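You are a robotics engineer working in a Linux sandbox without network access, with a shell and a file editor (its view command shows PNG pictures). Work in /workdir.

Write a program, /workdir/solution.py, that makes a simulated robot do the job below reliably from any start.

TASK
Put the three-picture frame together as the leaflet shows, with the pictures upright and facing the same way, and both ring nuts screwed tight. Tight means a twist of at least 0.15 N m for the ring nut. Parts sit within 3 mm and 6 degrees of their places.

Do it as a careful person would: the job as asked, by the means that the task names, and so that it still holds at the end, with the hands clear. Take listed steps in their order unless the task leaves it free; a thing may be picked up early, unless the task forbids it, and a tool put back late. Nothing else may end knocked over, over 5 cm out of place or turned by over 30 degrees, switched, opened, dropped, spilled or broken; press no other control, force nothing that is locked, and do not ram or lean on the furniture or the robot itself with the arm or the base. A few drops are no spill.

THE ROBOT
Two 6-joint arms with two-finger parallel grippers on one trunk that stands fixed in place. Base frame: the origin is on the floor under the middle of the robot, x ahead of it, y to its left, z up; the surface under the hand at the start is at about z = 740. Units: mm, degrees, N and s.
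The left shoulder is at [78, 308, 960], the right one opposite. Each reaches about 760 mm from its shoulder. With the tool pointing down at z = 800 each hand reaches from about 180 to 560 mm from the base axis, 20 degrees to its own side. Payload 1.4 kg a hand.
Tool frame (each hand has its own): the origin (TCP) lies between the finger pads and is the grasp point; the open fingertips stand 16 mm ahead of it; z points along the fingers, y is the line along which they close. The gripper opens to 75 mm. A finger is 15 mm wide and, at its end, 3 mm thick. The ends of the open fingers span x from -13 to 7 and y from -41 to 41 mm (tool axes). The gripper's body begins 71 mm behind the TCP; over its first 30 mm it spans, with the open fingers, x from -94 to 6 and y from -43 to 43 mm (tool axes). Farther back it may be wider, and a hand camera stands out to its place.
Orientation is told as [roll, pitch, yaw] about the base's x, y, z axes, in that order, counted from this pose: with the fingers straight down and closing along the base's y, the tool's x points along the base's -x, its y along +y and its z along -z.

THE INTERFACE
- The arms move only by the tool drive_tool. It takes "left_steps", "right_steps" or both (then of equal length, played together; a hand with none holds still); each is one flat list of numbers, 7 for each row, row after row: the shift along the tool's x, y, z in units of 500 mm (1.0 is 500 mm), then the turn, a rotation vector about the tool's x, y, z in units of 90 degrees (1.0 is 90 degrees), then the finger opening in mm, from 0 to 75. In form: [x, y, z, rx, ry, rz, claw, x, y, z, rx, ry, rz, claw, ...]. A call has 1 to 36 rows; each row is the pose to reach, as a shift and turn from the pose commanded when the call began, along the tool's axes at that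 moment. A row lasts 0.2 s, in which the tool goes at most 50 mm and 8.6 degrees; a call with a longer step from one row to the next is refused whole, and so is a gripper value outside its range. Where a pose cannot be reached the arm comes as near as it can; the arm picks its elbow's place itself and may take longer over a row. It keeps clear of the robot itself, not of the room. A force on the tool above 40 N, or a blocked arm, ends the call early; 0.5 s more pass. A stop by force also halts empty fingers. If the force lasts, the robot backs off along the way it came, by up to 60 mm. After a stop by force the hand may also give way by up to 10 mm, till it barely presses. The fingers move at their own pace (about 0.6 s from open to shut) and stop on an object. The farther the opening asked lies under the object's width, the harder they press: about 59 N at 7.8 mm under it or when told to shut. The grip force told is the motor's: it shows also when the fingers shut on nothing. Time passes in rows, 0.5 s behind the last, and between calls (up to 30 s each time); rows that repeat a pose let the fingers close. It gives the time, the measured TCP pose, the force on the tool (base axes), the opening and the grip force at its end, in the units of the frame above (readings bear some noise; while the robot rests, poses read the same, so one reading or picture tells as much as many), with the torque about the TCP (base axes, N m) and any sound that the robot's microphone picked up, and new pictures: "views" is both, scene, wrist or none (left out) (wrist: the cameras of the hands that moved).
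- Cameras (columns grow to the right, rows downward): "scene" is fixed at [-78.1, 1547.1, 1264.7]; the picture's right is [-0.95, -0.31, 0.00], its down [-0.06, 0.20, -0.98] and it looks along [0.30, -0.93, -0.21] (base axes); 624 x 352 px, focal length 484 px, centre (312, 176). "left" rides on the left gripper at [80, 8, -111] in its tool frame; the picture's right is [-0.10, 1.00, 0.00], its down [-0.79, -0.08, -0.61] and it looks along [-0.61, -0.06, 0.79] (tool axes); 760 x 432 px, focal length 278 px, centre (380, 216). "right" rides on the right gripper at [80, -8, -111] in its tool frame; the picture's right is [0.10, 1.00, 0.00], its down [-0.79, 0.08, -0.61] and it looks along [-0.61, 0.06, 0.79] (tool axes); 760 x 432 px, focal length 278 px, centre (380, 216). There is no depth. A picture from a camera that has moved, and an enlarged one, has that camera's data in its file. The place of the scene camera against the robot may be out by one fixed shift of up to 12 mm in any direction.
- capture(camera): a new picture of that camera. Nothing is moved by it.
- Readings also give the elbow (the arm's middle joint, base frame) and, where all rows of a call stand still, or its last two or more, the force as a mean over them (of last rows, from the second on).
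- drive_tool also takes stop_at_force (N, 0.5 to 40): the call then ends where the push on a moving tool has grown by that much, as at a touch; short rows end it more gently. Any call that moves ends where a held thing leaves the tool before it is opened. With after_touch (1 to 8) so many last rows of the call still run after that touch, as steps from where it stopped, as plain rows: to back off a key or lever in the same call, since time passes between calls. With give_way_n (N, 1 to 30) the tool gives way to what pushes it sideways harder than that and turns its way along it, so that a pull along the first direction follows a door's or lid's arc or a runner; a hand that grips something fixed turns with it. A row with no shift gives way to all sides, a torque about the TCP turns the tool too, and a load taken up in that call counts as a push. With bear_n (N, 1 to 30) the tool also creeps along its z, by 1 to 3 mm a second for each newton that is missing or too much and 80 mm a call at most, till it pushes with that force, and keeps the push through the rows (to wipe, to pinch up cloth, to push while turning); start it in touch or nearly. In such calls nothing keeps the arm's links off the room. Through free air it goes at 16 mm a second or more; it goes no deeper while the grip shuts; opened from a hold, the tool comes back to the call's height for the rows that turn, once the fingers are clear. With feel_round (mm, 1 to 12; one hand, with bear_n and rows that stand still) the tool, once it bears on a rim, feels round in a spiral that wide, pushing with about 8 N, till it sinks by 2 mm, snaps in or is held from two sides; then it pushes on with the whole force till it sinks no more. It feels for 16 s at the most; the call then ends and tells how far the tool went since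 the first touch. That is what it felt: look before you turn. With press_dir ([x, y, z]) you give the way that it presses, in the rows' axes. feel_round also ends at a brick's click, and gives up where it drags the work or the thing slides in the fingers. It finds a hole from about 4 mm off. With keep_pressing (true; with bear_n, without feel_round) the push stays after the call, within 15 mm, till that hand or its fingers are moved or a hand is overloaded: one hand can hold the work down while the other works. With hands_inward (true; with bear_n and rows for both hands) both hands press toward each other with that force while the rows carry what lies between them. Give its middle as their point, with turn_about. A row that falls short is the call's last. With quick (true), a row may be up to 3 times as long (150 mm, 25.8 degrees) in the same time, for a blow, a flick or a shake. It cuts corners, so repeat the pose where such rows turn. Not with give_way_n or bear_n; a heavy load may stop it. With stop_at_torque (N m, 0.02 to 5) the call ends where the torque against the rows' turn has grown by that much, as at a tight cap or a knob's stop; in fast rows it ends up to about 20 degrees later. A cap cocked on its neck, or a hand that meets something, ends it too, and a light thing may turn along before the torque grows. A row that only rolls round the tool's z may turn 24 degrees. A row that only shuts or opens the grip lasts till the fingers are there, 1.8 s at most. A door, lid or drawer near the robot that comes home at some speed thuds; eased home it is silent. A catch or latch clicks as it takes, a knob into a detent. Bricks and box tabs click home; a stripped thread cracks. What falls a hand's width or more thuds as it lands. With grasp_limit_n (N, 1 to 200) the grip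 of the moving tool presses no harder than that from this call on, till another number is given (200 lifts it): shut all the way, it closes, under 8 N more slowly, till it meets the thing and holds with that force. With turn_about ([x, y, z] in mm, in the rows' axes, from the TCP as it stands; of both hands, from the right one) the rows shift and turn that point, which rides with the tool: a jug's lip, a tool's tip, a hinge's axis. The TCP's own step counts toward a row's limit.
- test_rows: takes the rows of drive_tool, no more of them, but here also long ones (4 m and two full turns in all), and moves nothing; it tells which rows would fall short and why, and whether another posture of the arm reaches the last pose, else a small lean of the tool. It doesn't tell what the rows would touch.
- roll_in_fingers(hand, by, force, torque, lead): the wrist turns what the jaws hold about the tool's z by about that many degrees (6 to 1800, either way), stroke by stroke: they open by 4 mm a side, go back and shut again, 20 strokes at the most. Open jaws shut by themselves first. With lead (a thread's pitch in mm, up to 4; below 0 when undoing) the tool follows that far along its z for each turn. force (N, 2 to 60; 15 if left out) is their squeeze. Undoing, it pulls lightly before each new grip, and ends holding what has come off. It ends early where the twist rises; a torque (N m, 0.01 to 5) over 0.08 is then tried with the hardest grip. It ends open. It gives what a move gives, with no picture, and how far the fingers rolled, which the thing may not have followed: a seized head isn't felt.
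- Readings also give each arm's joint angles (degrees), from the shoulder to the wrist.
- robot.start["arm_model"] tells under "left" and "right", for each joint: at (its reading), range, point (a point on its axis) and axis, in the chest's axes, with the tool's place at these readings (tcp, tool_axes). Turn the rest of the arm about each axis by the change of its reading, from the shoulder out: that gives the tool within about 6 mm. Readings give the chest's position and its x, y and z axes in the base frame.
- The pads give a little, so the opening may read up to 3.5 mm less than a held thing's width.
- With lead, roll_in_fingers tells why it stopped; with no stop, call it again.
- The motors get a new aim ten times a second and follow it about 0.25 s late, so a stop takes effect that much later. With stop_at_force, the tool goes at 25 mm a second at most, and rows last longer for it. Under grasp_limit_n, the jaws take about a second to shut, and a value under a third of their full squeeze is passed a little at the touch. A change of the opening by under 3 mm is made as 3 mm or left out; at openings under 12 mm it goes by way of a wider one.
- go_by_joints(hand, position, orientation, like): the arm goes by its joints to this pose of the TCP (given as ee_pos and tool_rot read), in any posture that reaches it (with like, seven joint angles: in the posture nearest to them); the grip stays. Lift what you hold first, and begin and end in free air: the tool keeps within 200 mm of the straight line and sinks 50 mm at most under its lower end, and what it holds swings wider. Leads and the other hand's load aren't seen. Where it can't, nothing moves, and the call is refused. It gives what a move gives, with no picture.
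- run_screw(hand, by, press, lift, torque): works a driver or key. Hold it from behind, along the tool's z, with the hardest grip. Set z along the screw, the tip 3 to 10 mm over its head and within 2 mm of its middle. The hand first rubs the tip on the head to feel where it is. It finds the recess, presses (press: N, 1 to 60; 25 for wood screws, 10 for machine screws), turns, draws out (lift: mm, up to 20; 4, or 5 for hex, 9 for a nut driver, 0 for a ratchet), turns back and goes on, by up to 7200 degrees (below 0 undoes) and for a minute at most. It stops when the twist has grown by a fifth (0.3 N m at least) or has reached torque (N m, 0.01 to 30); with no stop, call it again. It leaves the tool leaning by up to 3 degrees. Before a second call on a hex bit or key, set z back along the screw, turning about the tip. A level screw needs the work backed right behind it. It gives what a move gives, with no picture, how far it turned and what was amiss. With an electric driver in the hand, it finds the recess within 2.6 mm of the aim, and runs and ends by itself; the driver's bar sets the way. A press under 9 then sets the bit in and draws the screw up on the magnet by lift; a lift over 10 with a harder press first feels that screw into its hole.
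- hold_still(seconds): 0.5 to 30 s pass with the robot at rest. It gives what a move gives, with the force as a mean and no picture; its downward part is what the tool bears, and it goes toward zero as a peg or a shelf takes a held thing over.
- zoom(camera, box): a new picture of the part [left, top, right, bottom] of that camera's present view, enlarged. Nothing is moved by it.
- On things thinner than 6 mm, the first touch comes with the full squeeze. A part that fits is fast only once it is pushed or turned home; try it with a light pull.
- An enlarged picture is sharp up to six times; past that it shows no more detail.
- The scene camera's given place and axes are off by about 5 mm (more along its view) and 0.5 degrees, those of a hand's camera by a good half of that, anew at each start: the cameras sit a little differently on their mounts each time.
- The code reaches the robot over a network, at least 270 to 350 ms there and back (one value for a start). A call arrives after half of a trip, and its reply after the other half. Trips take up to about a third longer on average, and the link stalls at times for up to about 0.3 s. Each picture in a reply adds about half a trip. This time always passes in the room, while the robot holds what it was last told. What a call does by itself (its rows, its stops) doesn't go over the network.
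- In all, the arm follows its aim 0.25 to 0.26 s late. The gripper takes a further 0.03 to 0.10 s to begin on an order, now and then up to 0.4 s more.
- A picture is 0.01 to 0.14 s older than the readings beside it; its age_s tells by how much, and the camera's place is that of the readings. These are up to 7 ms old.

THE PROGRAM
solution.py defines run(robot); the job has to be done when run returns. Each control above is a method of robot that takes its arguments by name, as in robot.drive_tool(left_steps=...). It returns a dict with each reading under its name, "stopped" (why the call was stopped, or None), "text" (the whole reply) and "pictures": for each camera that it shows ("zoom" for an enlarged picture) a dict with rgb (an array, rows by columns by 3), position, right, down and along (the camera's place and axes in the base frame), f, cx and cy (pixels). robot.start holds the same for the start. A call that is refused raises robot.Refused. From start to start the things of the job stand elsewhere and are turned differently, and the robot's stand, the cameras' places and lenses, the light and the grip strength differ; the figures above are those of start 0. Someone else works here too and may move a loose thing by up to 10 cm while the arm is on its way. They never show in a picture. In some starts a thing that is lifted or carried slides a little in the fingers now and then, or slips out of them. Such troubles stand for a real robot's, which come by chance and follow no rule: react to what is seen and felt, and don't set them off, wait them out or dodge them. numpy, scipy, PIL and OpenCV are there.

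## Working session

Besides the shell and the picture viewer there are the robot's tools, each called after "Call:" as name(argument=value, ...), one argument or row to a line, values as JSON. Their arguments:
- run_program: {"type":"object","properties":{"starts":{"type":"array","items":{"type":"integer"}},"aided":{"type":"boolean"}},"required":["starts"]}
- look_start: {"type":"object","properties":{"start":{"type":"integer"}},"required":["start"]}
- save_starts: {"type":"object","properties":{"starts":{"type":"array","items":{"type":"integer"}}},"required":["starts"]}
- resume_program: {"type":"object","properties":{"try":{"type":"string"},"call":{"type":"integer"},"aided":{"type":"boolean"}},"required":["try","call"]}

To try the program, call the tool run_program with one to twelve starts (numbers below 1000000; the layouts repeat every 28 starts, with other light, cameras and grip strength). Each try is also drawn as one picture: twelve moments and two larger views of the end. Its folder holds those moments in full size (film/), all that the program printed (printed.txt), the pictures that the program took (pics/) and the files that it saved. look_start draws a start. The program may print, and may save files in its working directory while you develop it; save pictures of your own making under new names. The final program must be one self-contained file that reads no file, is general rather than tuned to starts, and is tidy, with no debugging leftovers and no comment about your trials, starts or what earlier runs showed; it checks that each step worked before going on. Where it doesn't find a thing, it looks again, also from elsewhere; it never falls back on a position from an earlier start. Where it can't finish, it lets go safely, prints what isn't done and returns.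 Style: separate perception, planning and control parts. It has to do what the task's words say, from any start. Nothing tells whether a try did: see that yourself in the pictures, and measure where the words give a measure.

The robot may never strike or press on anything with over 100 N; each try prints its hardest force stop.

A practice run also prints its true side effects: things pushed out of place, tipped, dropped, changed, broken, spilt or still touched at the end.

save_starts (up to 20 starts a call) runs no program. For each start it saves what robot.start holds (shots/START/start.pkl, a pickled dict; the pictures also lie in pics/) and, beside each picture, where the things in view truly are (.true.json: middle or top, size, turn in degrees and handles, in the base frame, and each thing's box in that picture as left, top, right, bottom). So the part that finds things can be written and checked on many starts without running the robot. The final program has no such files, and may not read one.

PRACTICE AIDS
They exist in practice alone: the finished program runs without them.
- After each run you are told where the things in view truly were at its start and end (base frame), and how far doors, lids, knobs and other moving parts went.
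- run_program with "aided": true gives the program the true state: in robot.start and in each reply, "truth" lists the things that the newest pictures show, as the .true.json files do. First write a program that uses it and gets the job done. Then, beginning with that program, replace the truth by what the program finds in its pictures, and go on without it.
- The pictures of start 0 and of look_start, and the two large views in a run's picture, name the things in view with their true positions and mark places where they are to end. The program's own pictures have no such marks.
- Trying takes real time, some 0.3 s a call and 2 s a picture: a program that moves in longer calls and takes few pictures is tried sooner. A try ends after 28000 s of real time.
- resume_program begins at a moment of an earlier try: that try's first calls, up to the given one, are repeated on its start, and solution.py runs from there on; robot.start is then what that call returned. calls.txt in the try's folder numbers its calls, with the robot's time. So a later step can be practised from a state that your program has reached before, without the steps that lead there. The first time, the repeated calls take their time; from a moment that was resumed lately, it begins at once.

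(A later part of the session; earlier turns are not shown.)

```bash
cd /workdir; cat src/p50_map.py src/p60_plan.py src/p61_grips.py
```

```text
# ======================================================================================================================
# Perception: one Kalman filter over the errors of both arms and the poses of all things
# ======================================================================================================================

class Hand:
    """Where a tool truly is: its arm's readings, put right by what has been learned of that arm.

    The errors are a nudge of each joint's seat, the joints' sag under the arm's weight, their backlash, a nudge of
    the tool that holds only near the present posture, and a nudge of the camera on its mount.
    """
    SEATS, SAG, BACKLASH, DRIFT, MOUNT = slice(0, 36), slice(36, 42), slice(42, 48), slice(48, 54), slice(54, 60)
    USUAL_TORQUES = np.array([0, 9, 5.5, 0.4, 0, 0])
    DRIFT_DOUBT = spread([0.8] * 3, [0.2] * 3)
    DOUBT = block_diag(spread(9, 3, 4, 0.6, 0.6, 0.8), spread(0.5, 0.4, 0.5, 0.3, 1.0, 0.2), spread(0.5, 0.4, 1.0, 0.2, 0.8, 0.25),
                       spread(0.5, 0.4, 2.4, 0.1, 2.0, 0.1), spread(1.3, 0.4, 0.5, 1.4, 0.25, 0.1), spread(1.3, 1.8, 4.0, 0.25, 0.1, 1.7),
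                       spread(0.01, 0.04, 0.4, 0.4, 0.5, 0.01), spread(0.04, 0.03, 0.03, 0.02, 0.04, 0.03),
                       DRIFT_DOUBT, spread([2.6] * 3, [0.25] * 3))

    def __init__(self, side):
        self.side, self.block = side, None
        self.errors = np.zeros(len(self.DOUBT))
        self.errors[self.BACKLASH] = 0.13, 0.03, 0.0, 0.0, 0.06, 0.03
        self.reading, self.play, self.opening = None, np.zeros(6), WIDEST

    @property
    def joints(self):
        return self.reading + self.errors[self.BACKLASH] * self.play

    def links(self, q):
        sag = self.errors[self.SAG] * (weight_torques(self.side, q) - self.USUAL_TORQUES)
        return links(self.side, q + sag, pose(JOINT_PLACES) @ nudge(self.errors[self.SEATS].reshape(6, 6)))

    def tool_at(self, q):
        return self.links(q)[..., 6, :, :] @ nudge(self.errors[self.DRIFT])

    def joints_for(self, T):
        """The joint angles that truly put the tool at T; NaN where it cannot be reached."""
        q = joints_for(self.side, T, loosely=True)
        for last in (False, False, True):
            q = joints_for(self.side, tool_at(self.side, q) @ inv(self.tool_at(q)) @ T, loosely=not last)
        return q

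    @property
    def pose(self):
        return self.tool_at(self.joints)

    @property
    def mount(self):
        return camera_mount(self.side) @ nudge(self.errors[self.MOUNT])

    @property
    def camera(self):
        return self.pose @ self.mount

    def jacobian(self, size):
        poses, J = self.links(self.joints), joint_jacobian(self.side, self.joints)
        seats = [adjoint(inv(poses[6]) @ joint @ inv(rotation)) for joint, rotation in zip(poses, joint_turns(self.side, self.joints))]
        load = weight_torques(self.side, self.joints) - self.USUAL_TORQUES
        H = np.zeros((6, size))
        H[:, self.block] = np.hstack(seats + [J * load, J * self.play, np.eye(6), np.zeros((6, 6))])
        return H

    def camera_jacobian(self, size):
        H = adjoint(inv(self.mount)) @ self.jacobian(size)
        H[:, self.block][:, self.MOUNT] = np.eye(6)
        return H

    def correct(self, step):
        self.errors += step


class Thing:
    """A thing of some kind, at a place on its carrier: a hand, another thing, or None for the table."""

    def __init__(self, kind, place, carrier=None):
        self.kind, self.place, self.carrier, self.block = kind, place, carrier, None

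    @property
    def pose(self):
        return self.place if self.carrier is None else self.carrier.pose @ self.place

    def jacobian(self, size):
        H = np.zeros((6, size)) if self.carrier is None else adjoint(inv(self.place)) @ self.carrier.jacobian(size)
        H[:, self.block] = np.eye(6)
        return H

    def correct(self, step):
        self.place = self.place @ nudge(step)


class Map:
    """The two hands, the things, and the joint covariance of all that is unknown about them."""

    def __init__(self):
        self.P, self.things = np.zeros((0, 0)), []
        self.hands = {side: Hand(side) for side in SENSE}
        for hand in self.hands.values():
            self._enter(hand, Hand.DOUBT)

    def _enter(self, body, doubt):
        body.block = slice(len(self.P), len(self.P) + len(doubt))
        self.P = block_diag(self.P, doubt)

    def add(self, kind, place, doubt, carrier=None):
        thing = Thing(kind, place, carrier)
        self._enter(thing, doubt)
        self.things.append(thing)
        return thing

    def remove(self, thing):
        """Takes a thing off the map, with all that rides on it."""
        for rider in [rider for rider in self.things if rider.carrier is thing]:
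            self.remove(rider)
        self.things.remove(thing)
        self.P = np.delete(np.delete(self.P, thing.block, 0), thing.block, 1)
        for other in self.things:
            if other.block.start > thing.block.start:
                other.block = slice(other.block.start - 6, other.block.stop - 6)

    def put(self, thing, place, doubt, carrier=None):
        """Forgets what was known of a thing's place and starts from this one."""
        thing.place, thing.carrier = place, carrier
        self.P[thing.block], self.P[:, thing.block] = 0, 0
        self.P[thing.block, thing.block] = doubt

    def hand_over(self, thing, carrier):
        """Lets a thing ride on another carrier from now on, where it is."""
        place, H = (thing.pose, thing.jacobian(len(self.P))) if carrier is None else self.relative(thing, carrier)[:2]
        self.P[thing.block] = H @ self.P
        self.P[:, thing.block] = self.P @ H.T
        thing.place, thing.carrier = place, carrier

    def loosen(self, thing, doubt):
        self.P[thing.block, thing.block] += doubt

    def moved(self, hand, degrees):
        """The error that was local to a hand's posture fades as the arm leaves that posture."""
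        keep = np.exp(-degrees / 30)
        drift = slice(hand.block.start + Hand.DRIFT.start, hand.block.start + Hand.DRIFT.stop)
        hand.errors[Hand.DRIFT] *= keep
        self.P[drift] *= keep
        self.P[:, drift] *= keep
        self.P[drift, drift] += (1 - keep ** 2) * Hand.DRIFT_DOUBT

    def jolted(self, hand):
        """A hand that bears on something lies a little elsewhere than its joints tell."""
        self.P[hand.block, hand.block][Hand.DRIFT, Hand.DRIFT] += Hand.DRIFT_DOUBT

    def _correct(self, step):
        for body in [*self.hands.values(), *self.things]:
            body.correct(step[body.block])

    def _update(self, H, gain, pull):
        """A Kalman step in information form: `pull` is the measurement times its information `gain`.
        Returns the matrix that turned the pull into the correction."""
        lever = self.P @ H.T @ np.linalg.inv(np.eye(len(H)) + gain @ H @ self.P @ H.T)
        self.P = self.P - lever @ gain @ H @ self.P
        self.P = (self.P + self.P.T) / 2
        self._correct(lever @ pull)
        return lever

    def relative(self, body, base):
        """A body's pose on another body, the rows that tie its nudge to the state, and its covariance."""
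        place = inv(base.pose) @ body.pose
        H = body.jacobian(len(self.P)) - adjoint(inv(place)) @ base.jacobian(len(self.P))
        return place, H, H @ self.P @ H.T

    def expect(self, body, hand):
        """The same for a body's pose in a hand's camera."""
        seen = inv(hand.camera) @ body.pose
        H = body.jacobian(len(self.P)) - adjoint(inv(seen)) @ hand.camera_jacobian(len(self.P))
        return seen, H, H @ self.P @ H.T + 1e-6 * np.eye(6)

    def saw(self, body, hand, fit, error):
        """Takes in a fit that was made with the present expectation as its prior, and whose shape has this error.
        From afar the size of a thing tells little of its distance. A second step makes up for the curvature of a
        large correction."""
        seen, H, doubt = self.expect(body, hand)
        ray = inv(seen)[:3, 3]
        if np.linalg.norm(ray) > 280:
            error = error + np.pad(np.outer(unit(ray), unit(ray)), (0, 3)) * (2.5 * (np.linalg.norm(ray) - 280) / body.kind.size) ** 2
        temper = np.linalg.inv(5 * np.eye(6) + fit.information @ error)
        gain, pull = temper @ fit.information, temper @ (fit.information + np.linalg.inv(doubt)) @ offset(seen, fit.seen)
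        lever = self._update(H, gain, pull)
        self._correct(lever @ gain @ offset(inv(hand.camera) @ body.pose, seen @ nudge(H @ lever @ pull)))

    def glimpsed(self, thing, hand, mm, degrees):
        """Takes in that a thing shows in the direction, and with the yaw, that it has on the map."""
        seen, H, _ = self.expect(thing, hand)
        ray = unit(inv(seen)[:3, 3])
        up = thing.pose[2, :3]
        self._update(H, block_diag((np.eye(3) - np.outer(ray, ray)) / mm ** 2, np.outer(up, up) / degrees ** 2), np.zeros(6))

    def rests(self, thing, point, height, sigma, base=None):
        """Takes in that a point of a thing is at this height, over the floor or over another thing's origin."""
        place, H = (thing.pose, thing.jacobian(len(self.P))) if base is None else self.relative(thing, base)[:2]
        row = np.r_[place[2, :3], np.radians(np.cross(point, place[2, :3]))][None] @ H
        self._update(row, np.eye(1) / sigma ** 2, np.array([height - apply(place, point)[2]]) / sigma ** 2)

    def blockers(self, hand, but=None):
        """What may hide something from a hand's camera."""
        back = inv(hand.camera)
        found = [(back @ other.pose, gripper_boxes(other.opening), 0.7 if other is hand else 4.0)
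                 for other in self.hands.values() if other is not but]
        return found + [(back @ thing.pose, thing.kind.screen, 0.5) for thing in self.things if thing is not but]


# ======================================================================================================================
# Planning: clearance, routes and viewpoints
# ======================================================================================================================

class Trouble(Exception):
    """A step cannot go on as planned."""


Grip = namedtuple("Grip", "tool width opening cost sink final", defaults=[0.0, True])
Move = namedtuple("Move", "cost hand grip place final")

TRUNK = np.array([((-300, -440, 0), (160, 440, 880)), ((-300, -380, 0), (115, 380, 1100))], float)
ARM_BOXES = {1: np.array([((-45, -45, -45), (45, 45, 309))], float), 2: np.array([((-45, -45, -45), (290, 45, 105))], float)}


def box_distance(points, boxes):
    """How far points lie outside the nearest box; below zero inside one."""
    beyond = np.maximum(boxes[:, 0] - points[..., None, :], points[..., None, :] - boxes[:, 1])
    return (np.linalg.norm(np.maximum(beyond, 0), axis=-1) + np.minimum(beyond.max(-1), 0)).min(-1)


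def strain(q):
    """How near a posture is to a straight elbow or to the end of a joint's range; infinite where there is none."""
    room = np.minimum(q - JOINT_RANGES[0], JOINT_RANGES[1] - q) / (15, 15, 45, 15, 15, 12)
    return np.nan_to_num(np.square(np.maximum(1 - room, 0)).sum(-1), nan=np.inf)


def joint_path(side, corners, length=32.0, degrees=6.0):
    """Joint angles, row by row, along straight joint-space legs; the tool starts and stops softly."""
    fine = np.concatenate([np.linspace(a, b, 40)[bool(k):] for k, (a, b) in enumerate(zip(corners, corners[1:]))])
    steps = offset(tool_at(side, fine[:-1]), tool_at(side, fine[1:]))
    rows = np.r_[0, np.cumsum(np.maximum(np.linalg.norm(steps[:, :3], axis=1) / length, np.linalg.norm(steps[:, 3:], axis=1) / degrees))]
    pace = np.ones(int(rows[-1]) + 3)
    pace[[0, -1]], pace[[1, -2]] = 0.3, 0.7
    marks = np.cumsum(pace) / pace.sum() * rows[-1]
    return np.stack([np.interp(marks, rows, column) for column in fine.T], 1)


class Planner:
    """Finds poses and routes that are within reach and clear of everything on the map."""
    DETOUR = 0.45

    def __init__(self, world):
        self.world = world

    def clearance(self, T, balls, but=()):
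        """For each pose, the gap between balls that ride on it and the table and the things that are not carried."""
        points = apply(T, balls[:, :3])
        gap = points[..., 2] - TABLE + FLOOR_GIVE
        for thing in self.world.things:
            if thing not in but and not isinstance(thing.carrier, Hand):
                local = apply(inv(thing.pose), points)
                around = np.array([thing.kind.bounds[:, 0].min(0), thing.kind.bounds[:, 1].max(0)])
                near = np.all((local > around[0] - 90) & (local < around[1] + 90), -1)
                gap[near] = np.minimum(gap[near], box_distance(local[near], thing.kind.bounds))
        return (gap - balls[:, 3]).min(-1)

    def elbow_room(self, hand, q):
        """For each posture, the gap between the hand with its forearm and the rest of the robot."""
        poses = hand.links(q)
        balls = gripper_balls(hand.opening)[::3]
        forearm = np.array([(x, 0, 55) for x in (60, 130, 190, 245)], float)
        points = np.concatenate([apply(poses[:, 6], balls[:, :3]), apply(poses[:, 2], forearm)], 1)
        other = next(h for h in self.world.hands.values() if h is not hand)
        theirs = other.links(other.joints)
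        bulk = np.array([((-94, -62, -260), (110, 62, -50)), ((-60, -50, -50), (8, 50, 16))], float)
        gap = np.min([box_distance(apply(inv(theirs[k]), points), boxes) for k, boxes in {6: bulk, **ARM_BOXES}.items()], 0)
        gap = (gap - np.r_[balls[:, 3], [45] * 4]).min(1)
        return np.minimum(gap, (box_distance(points[:, :-4], TRUNK) - balls[:, 3]).min(1))

    def bulk(self, hand):
        """The balls of a hand and of what it carries."""
        loads = [np.c_[apply(t.place, t.kind.balls[:, :3]), t.kind.balls[:, 3]] for t in self.world.things if t.carrier is hand]
        return np.concatenate([gripper_balls(hand.opening)] + loads)

    def raised(self, hand, q, height):
        """Postures that take the tool straight up, and draw it in toward the shoulder where it has to be."""
        T = tool_at(hand.side, q)
        inward = unit((shoulder(hand.side) - T[:3, 3]) * (1, 1, 0))
        for drawn in (0, 0.3, 0.6, 1.0):
            way = joints_for(hand.side, pose(np.outer(np.linspace(0, height, 1 + height // 25), drawn * inward + EZ)) @ T)
            if np.isfinite(way).all():
                return [q, *way[1:]]
        return [q]

    def route(self, hand, goal):
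        """Joint angles that lead to the posture `goal`, over the things if the straight way is not clear."""
        if not np.isfinite(goal).all():
            raise Trouble(f"the {hand.side} arm cannot reach")
        start, balls = hand.joints, self.bulk(hand)
        ends = np.minimum(self.clearance(hand.tool_at(np.array([start, goal])), balls), 20)
        options = []
        for first, last in sorted(itertools.product((0, 50, 100, 150), repeat=2), key=sum):
            corners = self.raised(hand, start, first) + self.raised(hand, goal, last)[::-1]
            probe = joint_path(hand.side, corners, 8.0, 3.0)
            poses = hand.tool_at(probe)
            aside = [np.linalg.norm(poses[:, :2, 3] - poses[k, :2, 3], axis=1) + np.abs(probe - probe[k])[:, 4:].max(1) for k in (0, -1)]
            wanted = np.minimum(np.minimum(ends[0] + 0.3 * aside[0], ends[1] + 0.3 * aside[1]) - 2, 20)
            short = max((wanted - self.clearance(poses, balls)).max(), (15 - self.elbow_room(hand, probe[::3])).max())
            if short <= 0:
                return joint_path(hand.side, corners)
            options.append((short, corners))
        short, corners = min(options, key=lambda option: option[0])
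        note('ROUTE short', short)
        if short > 10:
            raise Trouble(f"the {hand.side} arm has no clear way")
        return joint_path(hand.side, corners)

    def viewpoint(self, hand, point, distance, wanted=None, room=25.0):
        """A posture in which the camera sees a point past the fingertips, if given looking along `wanted`."""
        azimuth = np.degrees(np.arctan2(*(point - shoulder(hand.side))[1::-1]))
        swing, lean, roll, far = (g.ravel() for g in np.meshgrid(np.arange(-90, 91, 30), np.arange(-10, 71, 10),
                                                                 np.arange(-90, 91, 30), (1.0, 1.25, 1.6)))
        R = turn(2, azimuth + swing) @ turn(1, -lean) @ turn(2, roll) @ FINGERS_DOWN
        ray = unit(np.array([-0.36, 0, 1]))
        poses = pose(point) @ R @ pose(-hand.mount[:3, 3] - np.outer(distance * far, ray))
        q = hand.joints_for(poses)
        cost = 0.5 * strain(q) + np.abs(q - hand.joints).max(1) / 150 + 2 * (far - 1)
        cost += 3 * (1 - ((R[:, :3, :3] @ ray) @ unit(np.atleast_2d((0.5, 0, -1) if wanted is None else wanted)).T).max(1))
        balls = self.bulk(hand)
        screens = [(hand.camera @ seen, boxes, grow) for seen, boxes, grow in self.world.blockers(hand, hand)]
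        for k in np.argsort(np.nan_to_num(cost, nan=np.inf))[:min(200, np.isfinite(cost).sum())]:
            back = inv(poses[k] @ hand.mount)
            sight = apply(back, [point])
            if (self.clearance(poses[k:k + 1], balls)[0] > room and self.elbow_room(hand, q[k:k + 1])[0] > 40
                    and not hidden(sight - 30 * unit(sight), [(back @ T, boxes, grow) for T, boxes, grow in screens])[0]):
                return q[k]
        raise Trouble(f"the {hand.side} camera cannot be brought there")

    def effort(self, hand, places, grips, but=(), gap=3.0):
        """How awkward each grip is on a thing at these places (the first is where it is taken or let go), with the
        hand's way in and way up; infinite where it is impossible."""
        tools = stack([places])[None] @ stack([grip.tool for grip in grips])[:, None]
        ways = np.concatenate([tools, tools[:, :1] @ shift(z=-45), shift(z=25) @ tools[:, -1:]], 1)
        strains = strain(hand.joints_for(ways))
        cost = strains.mean(1) + 3 * strains[:, :-2].max(1)
        for k in np.flatnonzero(np.isfinite(cost)):
            balls = gripper_balls(grips[k].opening)
            room = min(self.clearance(ways[k], balls, but).min(), self.clearance(ways[k, :1], gripper_balls(grips[k].width + 6), but)[0],
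                       (box_distance(apply(ways[k], balls[:, :3]), TRUNK) - balls[:, 3]).min() - 12)
            cost[k] += np.inf if room < gap else 0.2 * np.exp((gap - room) / 5)
        return cost

    def next_move(self, thing, grips, goals, spots=(), shunned=()):
        """The first move on the easiest way to one of the goals, by way of spots on the table where that is needed:
        the cost of the whole way, the hand, the grip, and where to put the thing. Tool poses near the shunned
        ones have failed before."""
        hands = list(self.world.hands.values())
        own = [thing] + [rider for rider in self.world.things if rider.carrier is thing]

        def efforts(places, but):
            return np.array([[self.effort(hand, place, grips, but) for hand in hands] for place in places])

        here = efforts([thing.pose], [thing])[0] + [grip.cost for grip in grips]
        for tool in shunned:
            here += 0.5 * np.exp(-np.square(offset(tool, thing.pose @ stack([grip.tool for grip in grips])) / 20).sum(1))
        keep = [k for k, grip in enumerate(grips) if grip.final or k in np.argsort(here.min(0))[:12]]
        grips, here = [grips[k] for k in keep], here[:, keep]
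        base = np.array([grip.cost if grip.final else np.inf for grip in grips])
        places, there, rest = list(goals), efforts(goals, own) + np.where(np.isfinite(base), 0, np.inf), np.zeros(len(goals))
        if (here + there).min() > self.DETOUR and len(spots):
            places, there = places + list(spots), np.concatenate([there, efforts(spots, own)])
            rest = np.r_[rest, np.full(len(spots), np.inf)]
            for _ in range(3):
                onward = (there + rest[:, None, None]).min(0) + base
                rest[len(goals):] = (there[len(goals):] + onward).min((1, 2)) + self.DETOUR
        total = here + there + rest[:, None, None]
        place, hand, grip = np.unravel_index(total.argmin(), total.shape)
        return Move(total.min(), hands[hand], grips[grip], stack([places[place]])[0], place < len(goals))


def grip_at(point, frame, lean, bite=0.0):
    """The tool's pose with its fingers `lean` degrees off the frame's -z, and `point` `bite` mm ahead of the TCP."""
    return pose(point) @ frame @ turn(1, -lean) @ FINGERS_DOWN @ shift(z=-bite)


def post_grips():
    by_grooves = [Grip(grip_at((0, 0, 70), turn(2, yaw), lean), 17.9, 42, (lean - 15) ** 2 / 4000 + 0.4 * (lean < 0))
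                  for yaw in (0, 180) for lean in range(-30, 51, 10)]
    by_faces = [Grip(grip_at((0, 0, 70), turn(2, yaw), lean), 20.0, 42, 0.1 + (lean - 5) ** 2 / 2500 + 0.4 * (lean < 0))
                for yaw in (90, 270) for lean in range(-30, 51, 10)]
    return by_grooves + by_faces


def card_grips():
    return [Grip(grip_at((0, 0, 60), np.eye(4), lean, 8), 70.0, WIDEST, (lean - 25) ** 2 / 2000) for lean in range(5, 51, 5)]


def head_grips():
    return [Grip(grip_at((0, 0, 8), turn(2, yaw) @ shift(x=along), lean, 11.5 - lean / 12), 34.0, 56, (lean - 20) ** 2 / 3000 + (along / 130) ** 2)
            for yaw in (90, 270) for along in (0, -35, -70) for lean in range(0, 41, 10)]


def lying_tool(point, frame, lean, width, height):
    """The tool's pose on a point of a nut that lies as LYING tells, with the lowest fingertip this high."""
    tool = grip_at(apply(LYING, point), frame, lean, 10)
    tips = apply(tool, gripper_balls(width + 6)[:, :3])
    lowest = tips[np.abs(tips[:, 2] - tips[:, 2].min()) < 0.5].mean(0)
    aside = (apply(LYING, point) - lowest) @ frame[:3, 0] * frame[:3, 0] * (1, 1, 0) * min(abs(lean) / 30, 1) * (0.6 if lean > 0 else 0.3)
    return inv(LYING) @ pose(aside) @ shift(z=height - lowest[2]) @ tool


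def lying_nut_grips():
    """Grips across the barrel, the higher ones for a nut next to a rim, and across the edges of the ring."""
    grips = []
    for yaw, skew, lean, roll in itertools.product((0, 180), (-30, -15, 0, 15, 30), (-12, 0, 15, 30, 42), (-30, -15, 0, 15, 30)):
        for height in (1.5, 6.5) if abs(roll) < 20 else (1.0,):
            tool = lying_tool((0, 0, 6), turn(2, yaw + skew) @ turn(0, roll), lean, 16.0, height - 0.1 * abs(roll) * (height > 5))
            cost = (lean ** 2 + 3 * roll ** 2 + 4 * skew ** 2) / 12000 + 0.3 * (height > 5)
            grips.append(Grip(tool, 16.0 + abs(skew) / 8, 30, cost, 0.0, skew == 0 and abs(roll) < 20 and height < 5))
    return grips + [Grip(lying_tool(RING, turn(2, 0), -32, 24.0, 0.7), 24.0, 42, 0.15, 1.5)]


def standing_nut_grips():
    return [turning_grip(yaw, lean) for yaw in (0, 70, 90, 110, 180, 250, 270, 290) for lean in (10, 20, 30, 40)]


def turning_grip(yaw, lean):
    """A grip from above on an upright nut: on its barrel, or at a yaw of 0 or 180 on the edges of its ring."""
    return Grip(grip_at((0, 0, 7), turn(2, yaw), lean, 16), 16.0 if yaw % 180 else 24.0, 44, lean ** 2 / 8000 + 0.1 * (yaw % 180 == 0))
```

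```bash
cd /workdir; cat src/p70_ctrl.py src/p80_skills.py
```

```text
# ======================================================================================================================
# Control: the link to the robot, and arms that make up for their own friction
# ======================================================================================================================

class Link:
    """Makes the calls, and hands every reading on to the map."""

    def __init__(self, robot, world):
        self.robot, self.world = robot, world
        self.read(robot.start)

    def call(self, control, **arguments):
        try:
            reply = getattr(self.robot, control)(**arguments)
        except self.robot.Refused as refusal:
            raise Trouble(f"{control} was refused: {refusal}") from refusal
        self.read(reply)
        return reply

    def read(self, reply):
        for side, hand in self.world.hands.items():
            if side + "_ee_pos" not in reply:
                continue
            q = np.delete(np.array(reply[side + "_joint angles"], float), 2)
            tool = pose(reply[side + "_ee_pos"], Rotation.from_euler("xyz", reply[side + "_tool_rot"], degrees=True).as_matrix())
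            J = joint_jacobian(side, q)
            q += np.linalg.solve(J.T @ J + 0.5 * np.eye(6), J.T @ offset(tool_at(side, q), tool @ FINGERS_DOWN))
            if hand.reading is not None:
                hand.play = np.clip(hand.play - (q - hand.reading) / 0.15, -1, 1)
                self.world.moved(hand, np.abs(q - hand.reading).max())
            hand.reading, hand.opening = q, float(reply[side + "_grip_width"])


class Arm:
    """Moves one hand. A joint stops short of its command by a lag that depends on the way it last went;
    the commands lead by that lag, which is learned as the arm moves."""
    FRICTION = np.array([0.38, 0.8, 0.68, 0.42, 0.42, 0.4])

    def __init__(self, link, hand):
        self.link, self.hand, self.side = link, hand, hand.side
        self.commanded, self.jaws = None, WIDEST
        self.centre, self.band = np.zeros(6), self.FRICTION.copy()
        self.synchronise()

    def synchronise(self):
        """Gives the arm an absolute command, so that the rows that follow start from a known pose."""
        q = np.clip(self.hand.reading + self.centre, *JOINT_RANGES)
        self.commanded = tool_at(self.side, q)
        angles = Rotation.from_matrix((self.commanded @ inv(FINGERS_DOWN))[:3, :3]).as_euler("xyz", degrees=True)
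        self.link.call("go_by_joints", hand=self.side, position=self.commanded[:3, 3].tolist(), orientation=angles.tolist(),
                       like=np.insert(q, 2, 0).tolist())

    def send(self, poses, jaws=None, **options):
        """Commands these poses, a row each. Any stop is trouble, unless it only tells that something shifted in the
        jaws as they moved."""
        standing, self.jaws = jaws is not None, self.jaws if jaws is None else float(jaws)
        while len(poses):
            rows = np.c_[offset(self.commanded, poses) / (500, 500, 500, 90, 90, 90), np.full(len(poses), self.jaws)][:36]
            rows = rows[np.maximum.accumulate(np.linalg.norm(rows[:, 3:6], axis=1)) < 1.9]
            reply = self.link.call("drive_tool", **{self.side + "_steps": rows.ravel().tolist()}, **options)
            self.commanded, poses = poses[len(rows) - 1], poses[len(rows):]
            astray = np.linalg.norm(self.commanded[:3, 3] - tool_at(self.side, self.hand.reading)[:3, 3]) > 35
            if reply["stopped"] or astray:
                self.synchronise()
                if not standing:
                    raise Trouble(f"the {self.side} arm was stopped: {reply['stopped'] or 'it fell short'}")
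                return self.link.call("drive_tool", **{self.side + "_steps": [0, 0, 0, 0, 0, 0, self.jaws] * 3})
        return reply

    def follow(self, path, learn=0.4, **options):
        """Takes the joints along a path. Where nothing is in the way, the share `learn` of the miss corrects the lag."""
        hand, path = self.hand, np.asarray(path, float)
        if not np.isfinite(path).all():
            raise Trouble(f"the {self.side} arm cannot reach")
        anchor = hand.joints
        way, run, aims = np.zeros(6), np.zeros(6), []
        for q in path:
            going = np.abs(q - anchor) > np.where(way == np.sign(q - anchor), 0.0, 0.03)
            turned = going & (np.sign(q - anchor) != way)
            run = np.where(turned, 0, run) + going * np.abs(q - anchor)
            way, anchor = np.where(going, np.sign(q - anchor), way), np.where(going, q, anchor)
            aims.append(anchor + way * self.band * np.interp(run, (0, 0.1, 0.8, 2), (0.2, 0.62, 0.8, 1)))
        poses = tool_at(self.side, np.array(aims) + self.centre)
        reply = self.send(stack([self.commanded @ nudge(offset(self.commanded, poses[0]) / 2), poses]), **options)
        hand.play = np.where(run > 1.0, -way, hand.play)
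        short = learn * np.clip(anchor - hand.joints, -1, 1) * (run > 0.5)
        self.centre += 0.8 * short
        self.band = np.clip(self.band + 0.2 * short * way, 0.6 * self.FRICTION, 1.5 * self.FRICTION)
        return reply

    def glide(self, *goals, pace=6.0, about=(0, 0, 0), **options):
        """Goes through the tool poses on straight lines for the tool's point `about`, by `pace` mm a row.
        A wrist joint that would only stick and slip is held still, and the big joints make up for it."""
        hand, point = self.hand, pose(about)
        corners = [T @ point for T in (hand.pose, *goals)]
        poses = []
        for a, b in zip(corners, corners[1:]):
            d = offset(a, b)
            count = int(max(np.linalg.norm(d[:3]) / pace, np.linalg.norm(d[3:]) / min(0.6 * pace, 5.0))) + 1
            poses.append(a @ nudge(np.outer(np.arange(1, count + 1) / count, d)) @ inv(point))
        path = hand.joints_for(stack(poses))
        still = (np.abs(path - hand.joints).max(0) < 0.55) & (np.arange(6) > 2)
        J = (adjoint(inv(point)) @ joint_jacobian(self.side, hand.joints))[:3]
        withheld = (path - hand.joints) * still
        path = path - withheld + np.pad(withheld @ np.linalg.solve(J[:, :3], J).T, ((0, 0), (0, 3)))
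        return self.follow(path, **options)

    def trim(self, step):
        """Turns some joints by small angles. Each swings out first, so that it always comes in from the same side."""
        out = -np.array([1.2, 1.8, 1.8, 2, 2, 2.5]) * (step != 0)
        self.follow(self.hand.joints + step + np.outer((0.7, 1, 1, 0.75, 0.5, 0.3, 0.15, 0.05, 0), out), learn=0.7)

    def dip(self, degrees):
        """Lowers the tool by the shoulder alone: the other joints stay stuck, so the way is known exactly."""
        self.follow(self.hand.joints + np.outer(np.linspace(0.2, 1, 5), degrees * np.eye(6)[1]), learn=0)

    def set_jaws(self, opening, rows=3, **options):
        return self.send(stack([self.commanded] * rows), opening, **options)


class Eye:
    """Takes pictures with one hand's camera and corrects the map by them."""

    def __init__(self, link, hand):
        self.link, self.world, self.hand = link, link.world, hand
        first = Shot(link.robot.start["pictures"][hand.side])
        self.focal, self.size = first.f, first.size

    def shoot(self, points=None, margin=12.0):
        """The whole picture, or the closest enlargement that shows these points with a margin in mm."""
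        if points is not None:
            seen = apply(inv(self.hand.camera), np.reshape(points, (-1, 3)))
            pixels = self.focal * seen[:, :2] / np.maximum(seen[:, 2:], 1) + self.size / 2
            rim = self.focal * margin / max(seen[:, 2].min(), 50)
            half = self.size / 2 * max(1 / 6, ((np.ptp(pixels, axis=0) + 2 * rim) / self.size).max())
            if half[0] < 0.42 * self.size[0]:
                middle = np.clip((pixels.min(0) + pixels.max(0)) / 2, half, self.size - half)
                reply = self.link.call("zoom", camera=self.hand.side, box=np.r_[middle - half, middle + half].tolist())
                return Shot(reply["pictures"]["zoom"])
        return Shot(self.link.call("capture", camera=self.hand.side)["pictures"][self.hand.side])

    def trial(self, shot, body, shape=None):
        """Fits a thing where it is expected; it counts as found if enough of its outline lies there."""
        seen, _, doubt = self.world.expect(body, self.hand)
        shape = shape or body.kind.shape
        fit = fit_shape(shape, seen, shot, self.world.blockers(self.hand, body), doubt + shape.error)
        step = offset(seen, fit.seen)
        fit.found = fit.support > 0.55 and fit.pieces >= 8 and step @ np.linalg.solve(doubt + shape.error, step) < 60
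        return fit

    def fit(self, shot, body, shape=None):
        """Fits a thing, and corrects the map if it is found."""
        fit = self.trial(shot, body, shape)
        if fit.found:
            self.world.saw(body, self.hand, fit, (shape or body.kind.shape).error)
        return fit


# ======================================================================================================================
# Control: skills
# ======================================================================================================================

class Worker:
    """Looks at things, takes them, carries them and lowers them into places."""

    def __init__(self, robot):
        self.world = Map()
        self.link, self.planner = Link(robot, self.world), Planner(self.world)
        self.left, self.right = self.hands = tuple(self.world.hands.values())
        self.arms = {hand: Arm(self.link, hand) for hand in self.hands}
        self.eyes = {hand: Eye(self.link, hand) for hand in self.hands}
        self.move, self.home, self.shunned = None, None, []

    def other(self, hand):
        return self.left if hand is self.right else self.right

    def go(self, hand, q):
        self.arms[hand].follow(self.planner.route(hand, q))

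    def park(self, hand):
        q = joints_for(hand.side, shift(260, -430 * SENSE[hand.side], 1000) @ FINGERS_DOWN)
        if np.abs(q - hand.joints).max() > 3:
            self.go(hand, q)

    def calibrate(self, hand):
        """Finds where the camera sits on the hand, from the fingers that it sees."""
        for opening in (30, 48):
            self.arms[hand].set_jaws(opening)
            shot = self.eyes[hand].shoot(apply(hand.pose, [(0, -opening / 2, 5), (0, opening / 2, 5)]))
            self.eyes[hand].fit(shot, hand, finger_shape(hand.opening))

    def look(self, hand, thing, *others, also=np.zeros((0, 3)), margin=10.0):
        """Fits a thing, and others with it, in the closest picture that the camera gives from where it is."""
        shot = self.eyes[hand].shoot(np.r_[apply(thing.pose, thing.kind.balls[:, :3]), also], margin)
        return [self.eyes[hand].fit(shot, body).found for body in (*others, thing)][-1]

    def take(self, hand, thing, grip):
        arm = self.arms[hand]
        self.park(self.other(hand))
        arm.set_jaws(grip.opening, 1)
        self.go(hand, hand.joints_for(thing.pose @ grip.tool @ shift(z=-45)))
        self.shunned.append(thing.pose @ grip.tool)
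        if not self.look(hand, thing, margin=15):
            self.world.loosen(thing, spread([3] * 3, [3] * 3))
            if not self.look(hand, thing, margin=25):
                raise Trouble(f"the {thing.kind.name} is not where it was")
        room = min((grip.opening - grip.width) / 2 - 1.5, 3.0)
        for _ in range(4):
            arm.glide(thing.pose @ grip.tool @ shift(z=-22), pace=8, learn=0.7)
            self.look(hand, thing)
            note('  near', offset(thing.pose @ grip.tool @ shift(z=-22), hand.pose))
            if abs(offset(hand.pose, thing.pose @ grip.tool @ shift(z=-22))[1]) < room:
                break
            arm.glide(thing.pose @ grip.tool @ shift(z=-40), pace=10, learn=0)
        arm.glide(shift(z=-grip.sink) @ thing.pose @ grip.tool, pace=7, learn=0)
        for rider in self.world.things:
            if rider.carrier is thing:
                self.world.hand_over(rider, None)
        miss, self.home = offset(thing.pose @ grip.tool, hand.pose), thing.pose
        arm.set_jaws(0, 2)
        note('take', thing.kind.name, hand.side, 'miss', miss, 'width', hand.opening)
        if not -5.0 < hand.opening - grip.width < 1.5:
            raise Trouble(f"the {thing.kind.name} is not in the fingers")
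        lever = adjoint(grip.tool)
        self.world.put(thing, inv(grip.tool @ nudge(miss * (1, 0, 1, 0, 1, 0))), lever @ (spread(2, 1, 2, 5, 8, 5) if thing.kind is NUT else spread(1, 0.3, 1, 0.4, 1.5, 0.4)) @ lever.T, hand)
        arm.glide(shift(z=25) @ hand.pose, pace=8, learn=0)
        self.check_hold(thing)
        self.shunned.pop()

    def check_hold(self, thing, *others, **framing):
        """Looks at a thing in the fingers, where it may have slid."""
        lever = adjoint(inv(thing.place))
        self.world.loosen(thing, lever @ spread(0.3, 0.05, 0.3, 0.1, 0.5, 0.1) @ lever.T)
        if not self.look(thing.carrier, thing, *others, **framing):
            self.world.loosen(thing, lever @ spread(4, 0.3, 4, 1, 8, 1) @ lever.T)
            if not self.look(thing.carrier, thing, margin=25):
                raise Trouble(f"the {thing.kind.name} is not seen in the fingers")

    def carry(self, thing, place):
        self.go(thing.carrier, thing.carrier.joints_for(place @ inv(thing.place)))

    def let_go(self, thing, opening, base=None):
        hand = thing.carrier
        self.world.hand_over(thing, base)
        self.world.loosen(thing, spread([1] * 3, [1] * 3))
        self.arms[hand].set_jaws(opening, 3)
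        self.arms[hand].glide(hand.pose @ shift(z=-40), pace=10, learn=0)

    def put_down(self, thing, place, opening):
        hand = thing.carrier
        self.carry(thing, shift(z=20) @ place)
        self.check_hold(thing)
        for depth in (5, 9, 13):
            self.arms[hand].glide(shift(z=-depth) @ place @ inv(thing.place), pace=4, learn=0)
            note('put down', depth, thing.pose[:3, 3] - place[:3, 3])
            if thing.pose[2, 3] - place[2, 3] > 2.5 - depth:
                break
        self.let_go(thing, opening)

    def fetch(self, thing, grips, goals, spots=()):
        """Gets a thing into a hand in such a way that it can be brought to one of the goals."""
        for _ in range(5):
            if thing.carrier is None:
                self.move = move = self.planner.next_move(thing, grips, goals, spots, self.shunned)
                note('move', thing.kind.name, '%.2f' % move.cost, move.hand.side, 'lean %.0f' % (180 - tilt_of(move.grip.tool)), move.grip.width, move.place[:3, 3], move.final)
                if not np.isfinite(move.cost):
                    break
                self.take(move.hand, thing, move.grip)
            if self.move.final:
                return self.move
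            self.put_down(thing, self.move.place, self.move.grip.opening)
            self.world.loosen(thing, spread([1] * 3, [2] * 3))
            self.look(self.move.hand, thing)
        raise Trouble(f"no way was found to take the {thing.kind.name}")

    def held(self):
        return next((thing for thing in self.world.things if isinstance(thing.carrier, Hand)), None)

    def draw_clear(self, hand):
        """Takes a hand straight up, till it is clear of everything along with what it holds."""
        poses = shift(z=np.arange(0.0, 121, 10)) @ hand.pose
        poses = poses[np.minimum.accumulate(np.isfinite(hand.joints_for(poses)).all(1))]
        clear = np.flatnonzero(self.planner.clearance(poses, self.planner.bulk(hand)) > 15) if len(poses) else []
        if len(poses) > 1 and 0 not in clear:
            self.arms[hand].glide(poses[clear[0] if len(clear) else -1], pace=8, learn=0)

    def aim(self, thing, base, place, points, look, within, height=8.0):
        """Hovers a held thing over its pose `place` on `base`, such that a dip of the shoulder brings its `points`
        `within` so many mm (along x and y) of where they are then. `look()` brings the map up to date.
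        Returns the degrees of dip for each mm, and the height that the thing hovers at."""
        hand = thing.carrier
        arm, joints = self.arms[hand], [0, 1, 2, 5][:2 + len(points)]

        def misses(q):
            now, lower = (apply(inv(base.pose) @ hand.tool_at(q + dip * np.eye(6)[1]) @ thing.place, points) for dip in (0, 1))
            away = now - apply(place, points)
            aside = (away - (lower - now) * away[:, 2:] / (lower - now)[:, 2:])[:, :2]
            return np.r_[(aside / within).ravel(), (away[:, 2].min() - height) / 3], (now - lower)[:, 2].mean()

        arm.glide(*(base.pose @ shift(z=np.array([height + 10, height + 2])) @ place @ inv(thing.place)), about=apply(thing.place, points).mean(0))
        look()
        trims, fresh = 0, True
        while trims < 14:
            miss = misses(hand.joints)[0]
            note('  aim', trims, 'seen' if fresh else '    ', miss[:-1].reshape(-1, 2).ravel() * np.tile(within, len(points)), 'h %.1f' % (height + 3 * miss[-1]), offset(base.pose @ place, thing.pose)[3:])
            if np.abs(miss).max() < 1 + 0.06 * trims:
                if fresh:
                    break
                look()
                fresh = True
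                continue
            J = np.array([misses(hand.joints + 0.1 * np.eye(6)[k])[0] - miss for k in joints]).T / 0.1
            choices = [list(some) for count in range(1, len(joints) + 1) for some in itertools.combinations(range(len(joints)), count)]
            steps = [-np.linalg.solve(J[:, some].T @ J[:, some] + 0.05 * np.eye(len(some)), J[:, some].T @ miss) for some in choices]
            best = np.argmin([np.linalg.norm(miss + J[:, some] @ step) + 0.3 * len(some) for some, step in zip(choices, steps)])
            step = np.eye(6)[joints][choices[best]].T @ np.clip(steps[best], -3, 3)
            before = hand.joints
            arm.trim(step)
            note('      trim', step, hand.joints - before - step)
            trims, fresh = trims + 1, False
        miss, sink = misses(hand.joints)
        return 1 / sink, height + 3 * miss[-1]

    def peck(self, thing, base, place, points, look, within, depth):
        rate, height = self.aim(thing, base, place, points, look, within)
        self.arms[thing.carrier].dip(rate * (height + depth))
        note('  PECK c%d' % CALLS[0], *(apply(inv(base.pose) @ thing.pose, points) - apply(place, points)))
        return rate

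    def lower(self, thing, base, places, about=(0, 0, 0), pace=4.0):
        self.arms[thing.carrier].glide(*(base.pose @ stack(places) @ inv(thing.place)), about=apply(thing.place, about), pace=pace, learn=0)
```

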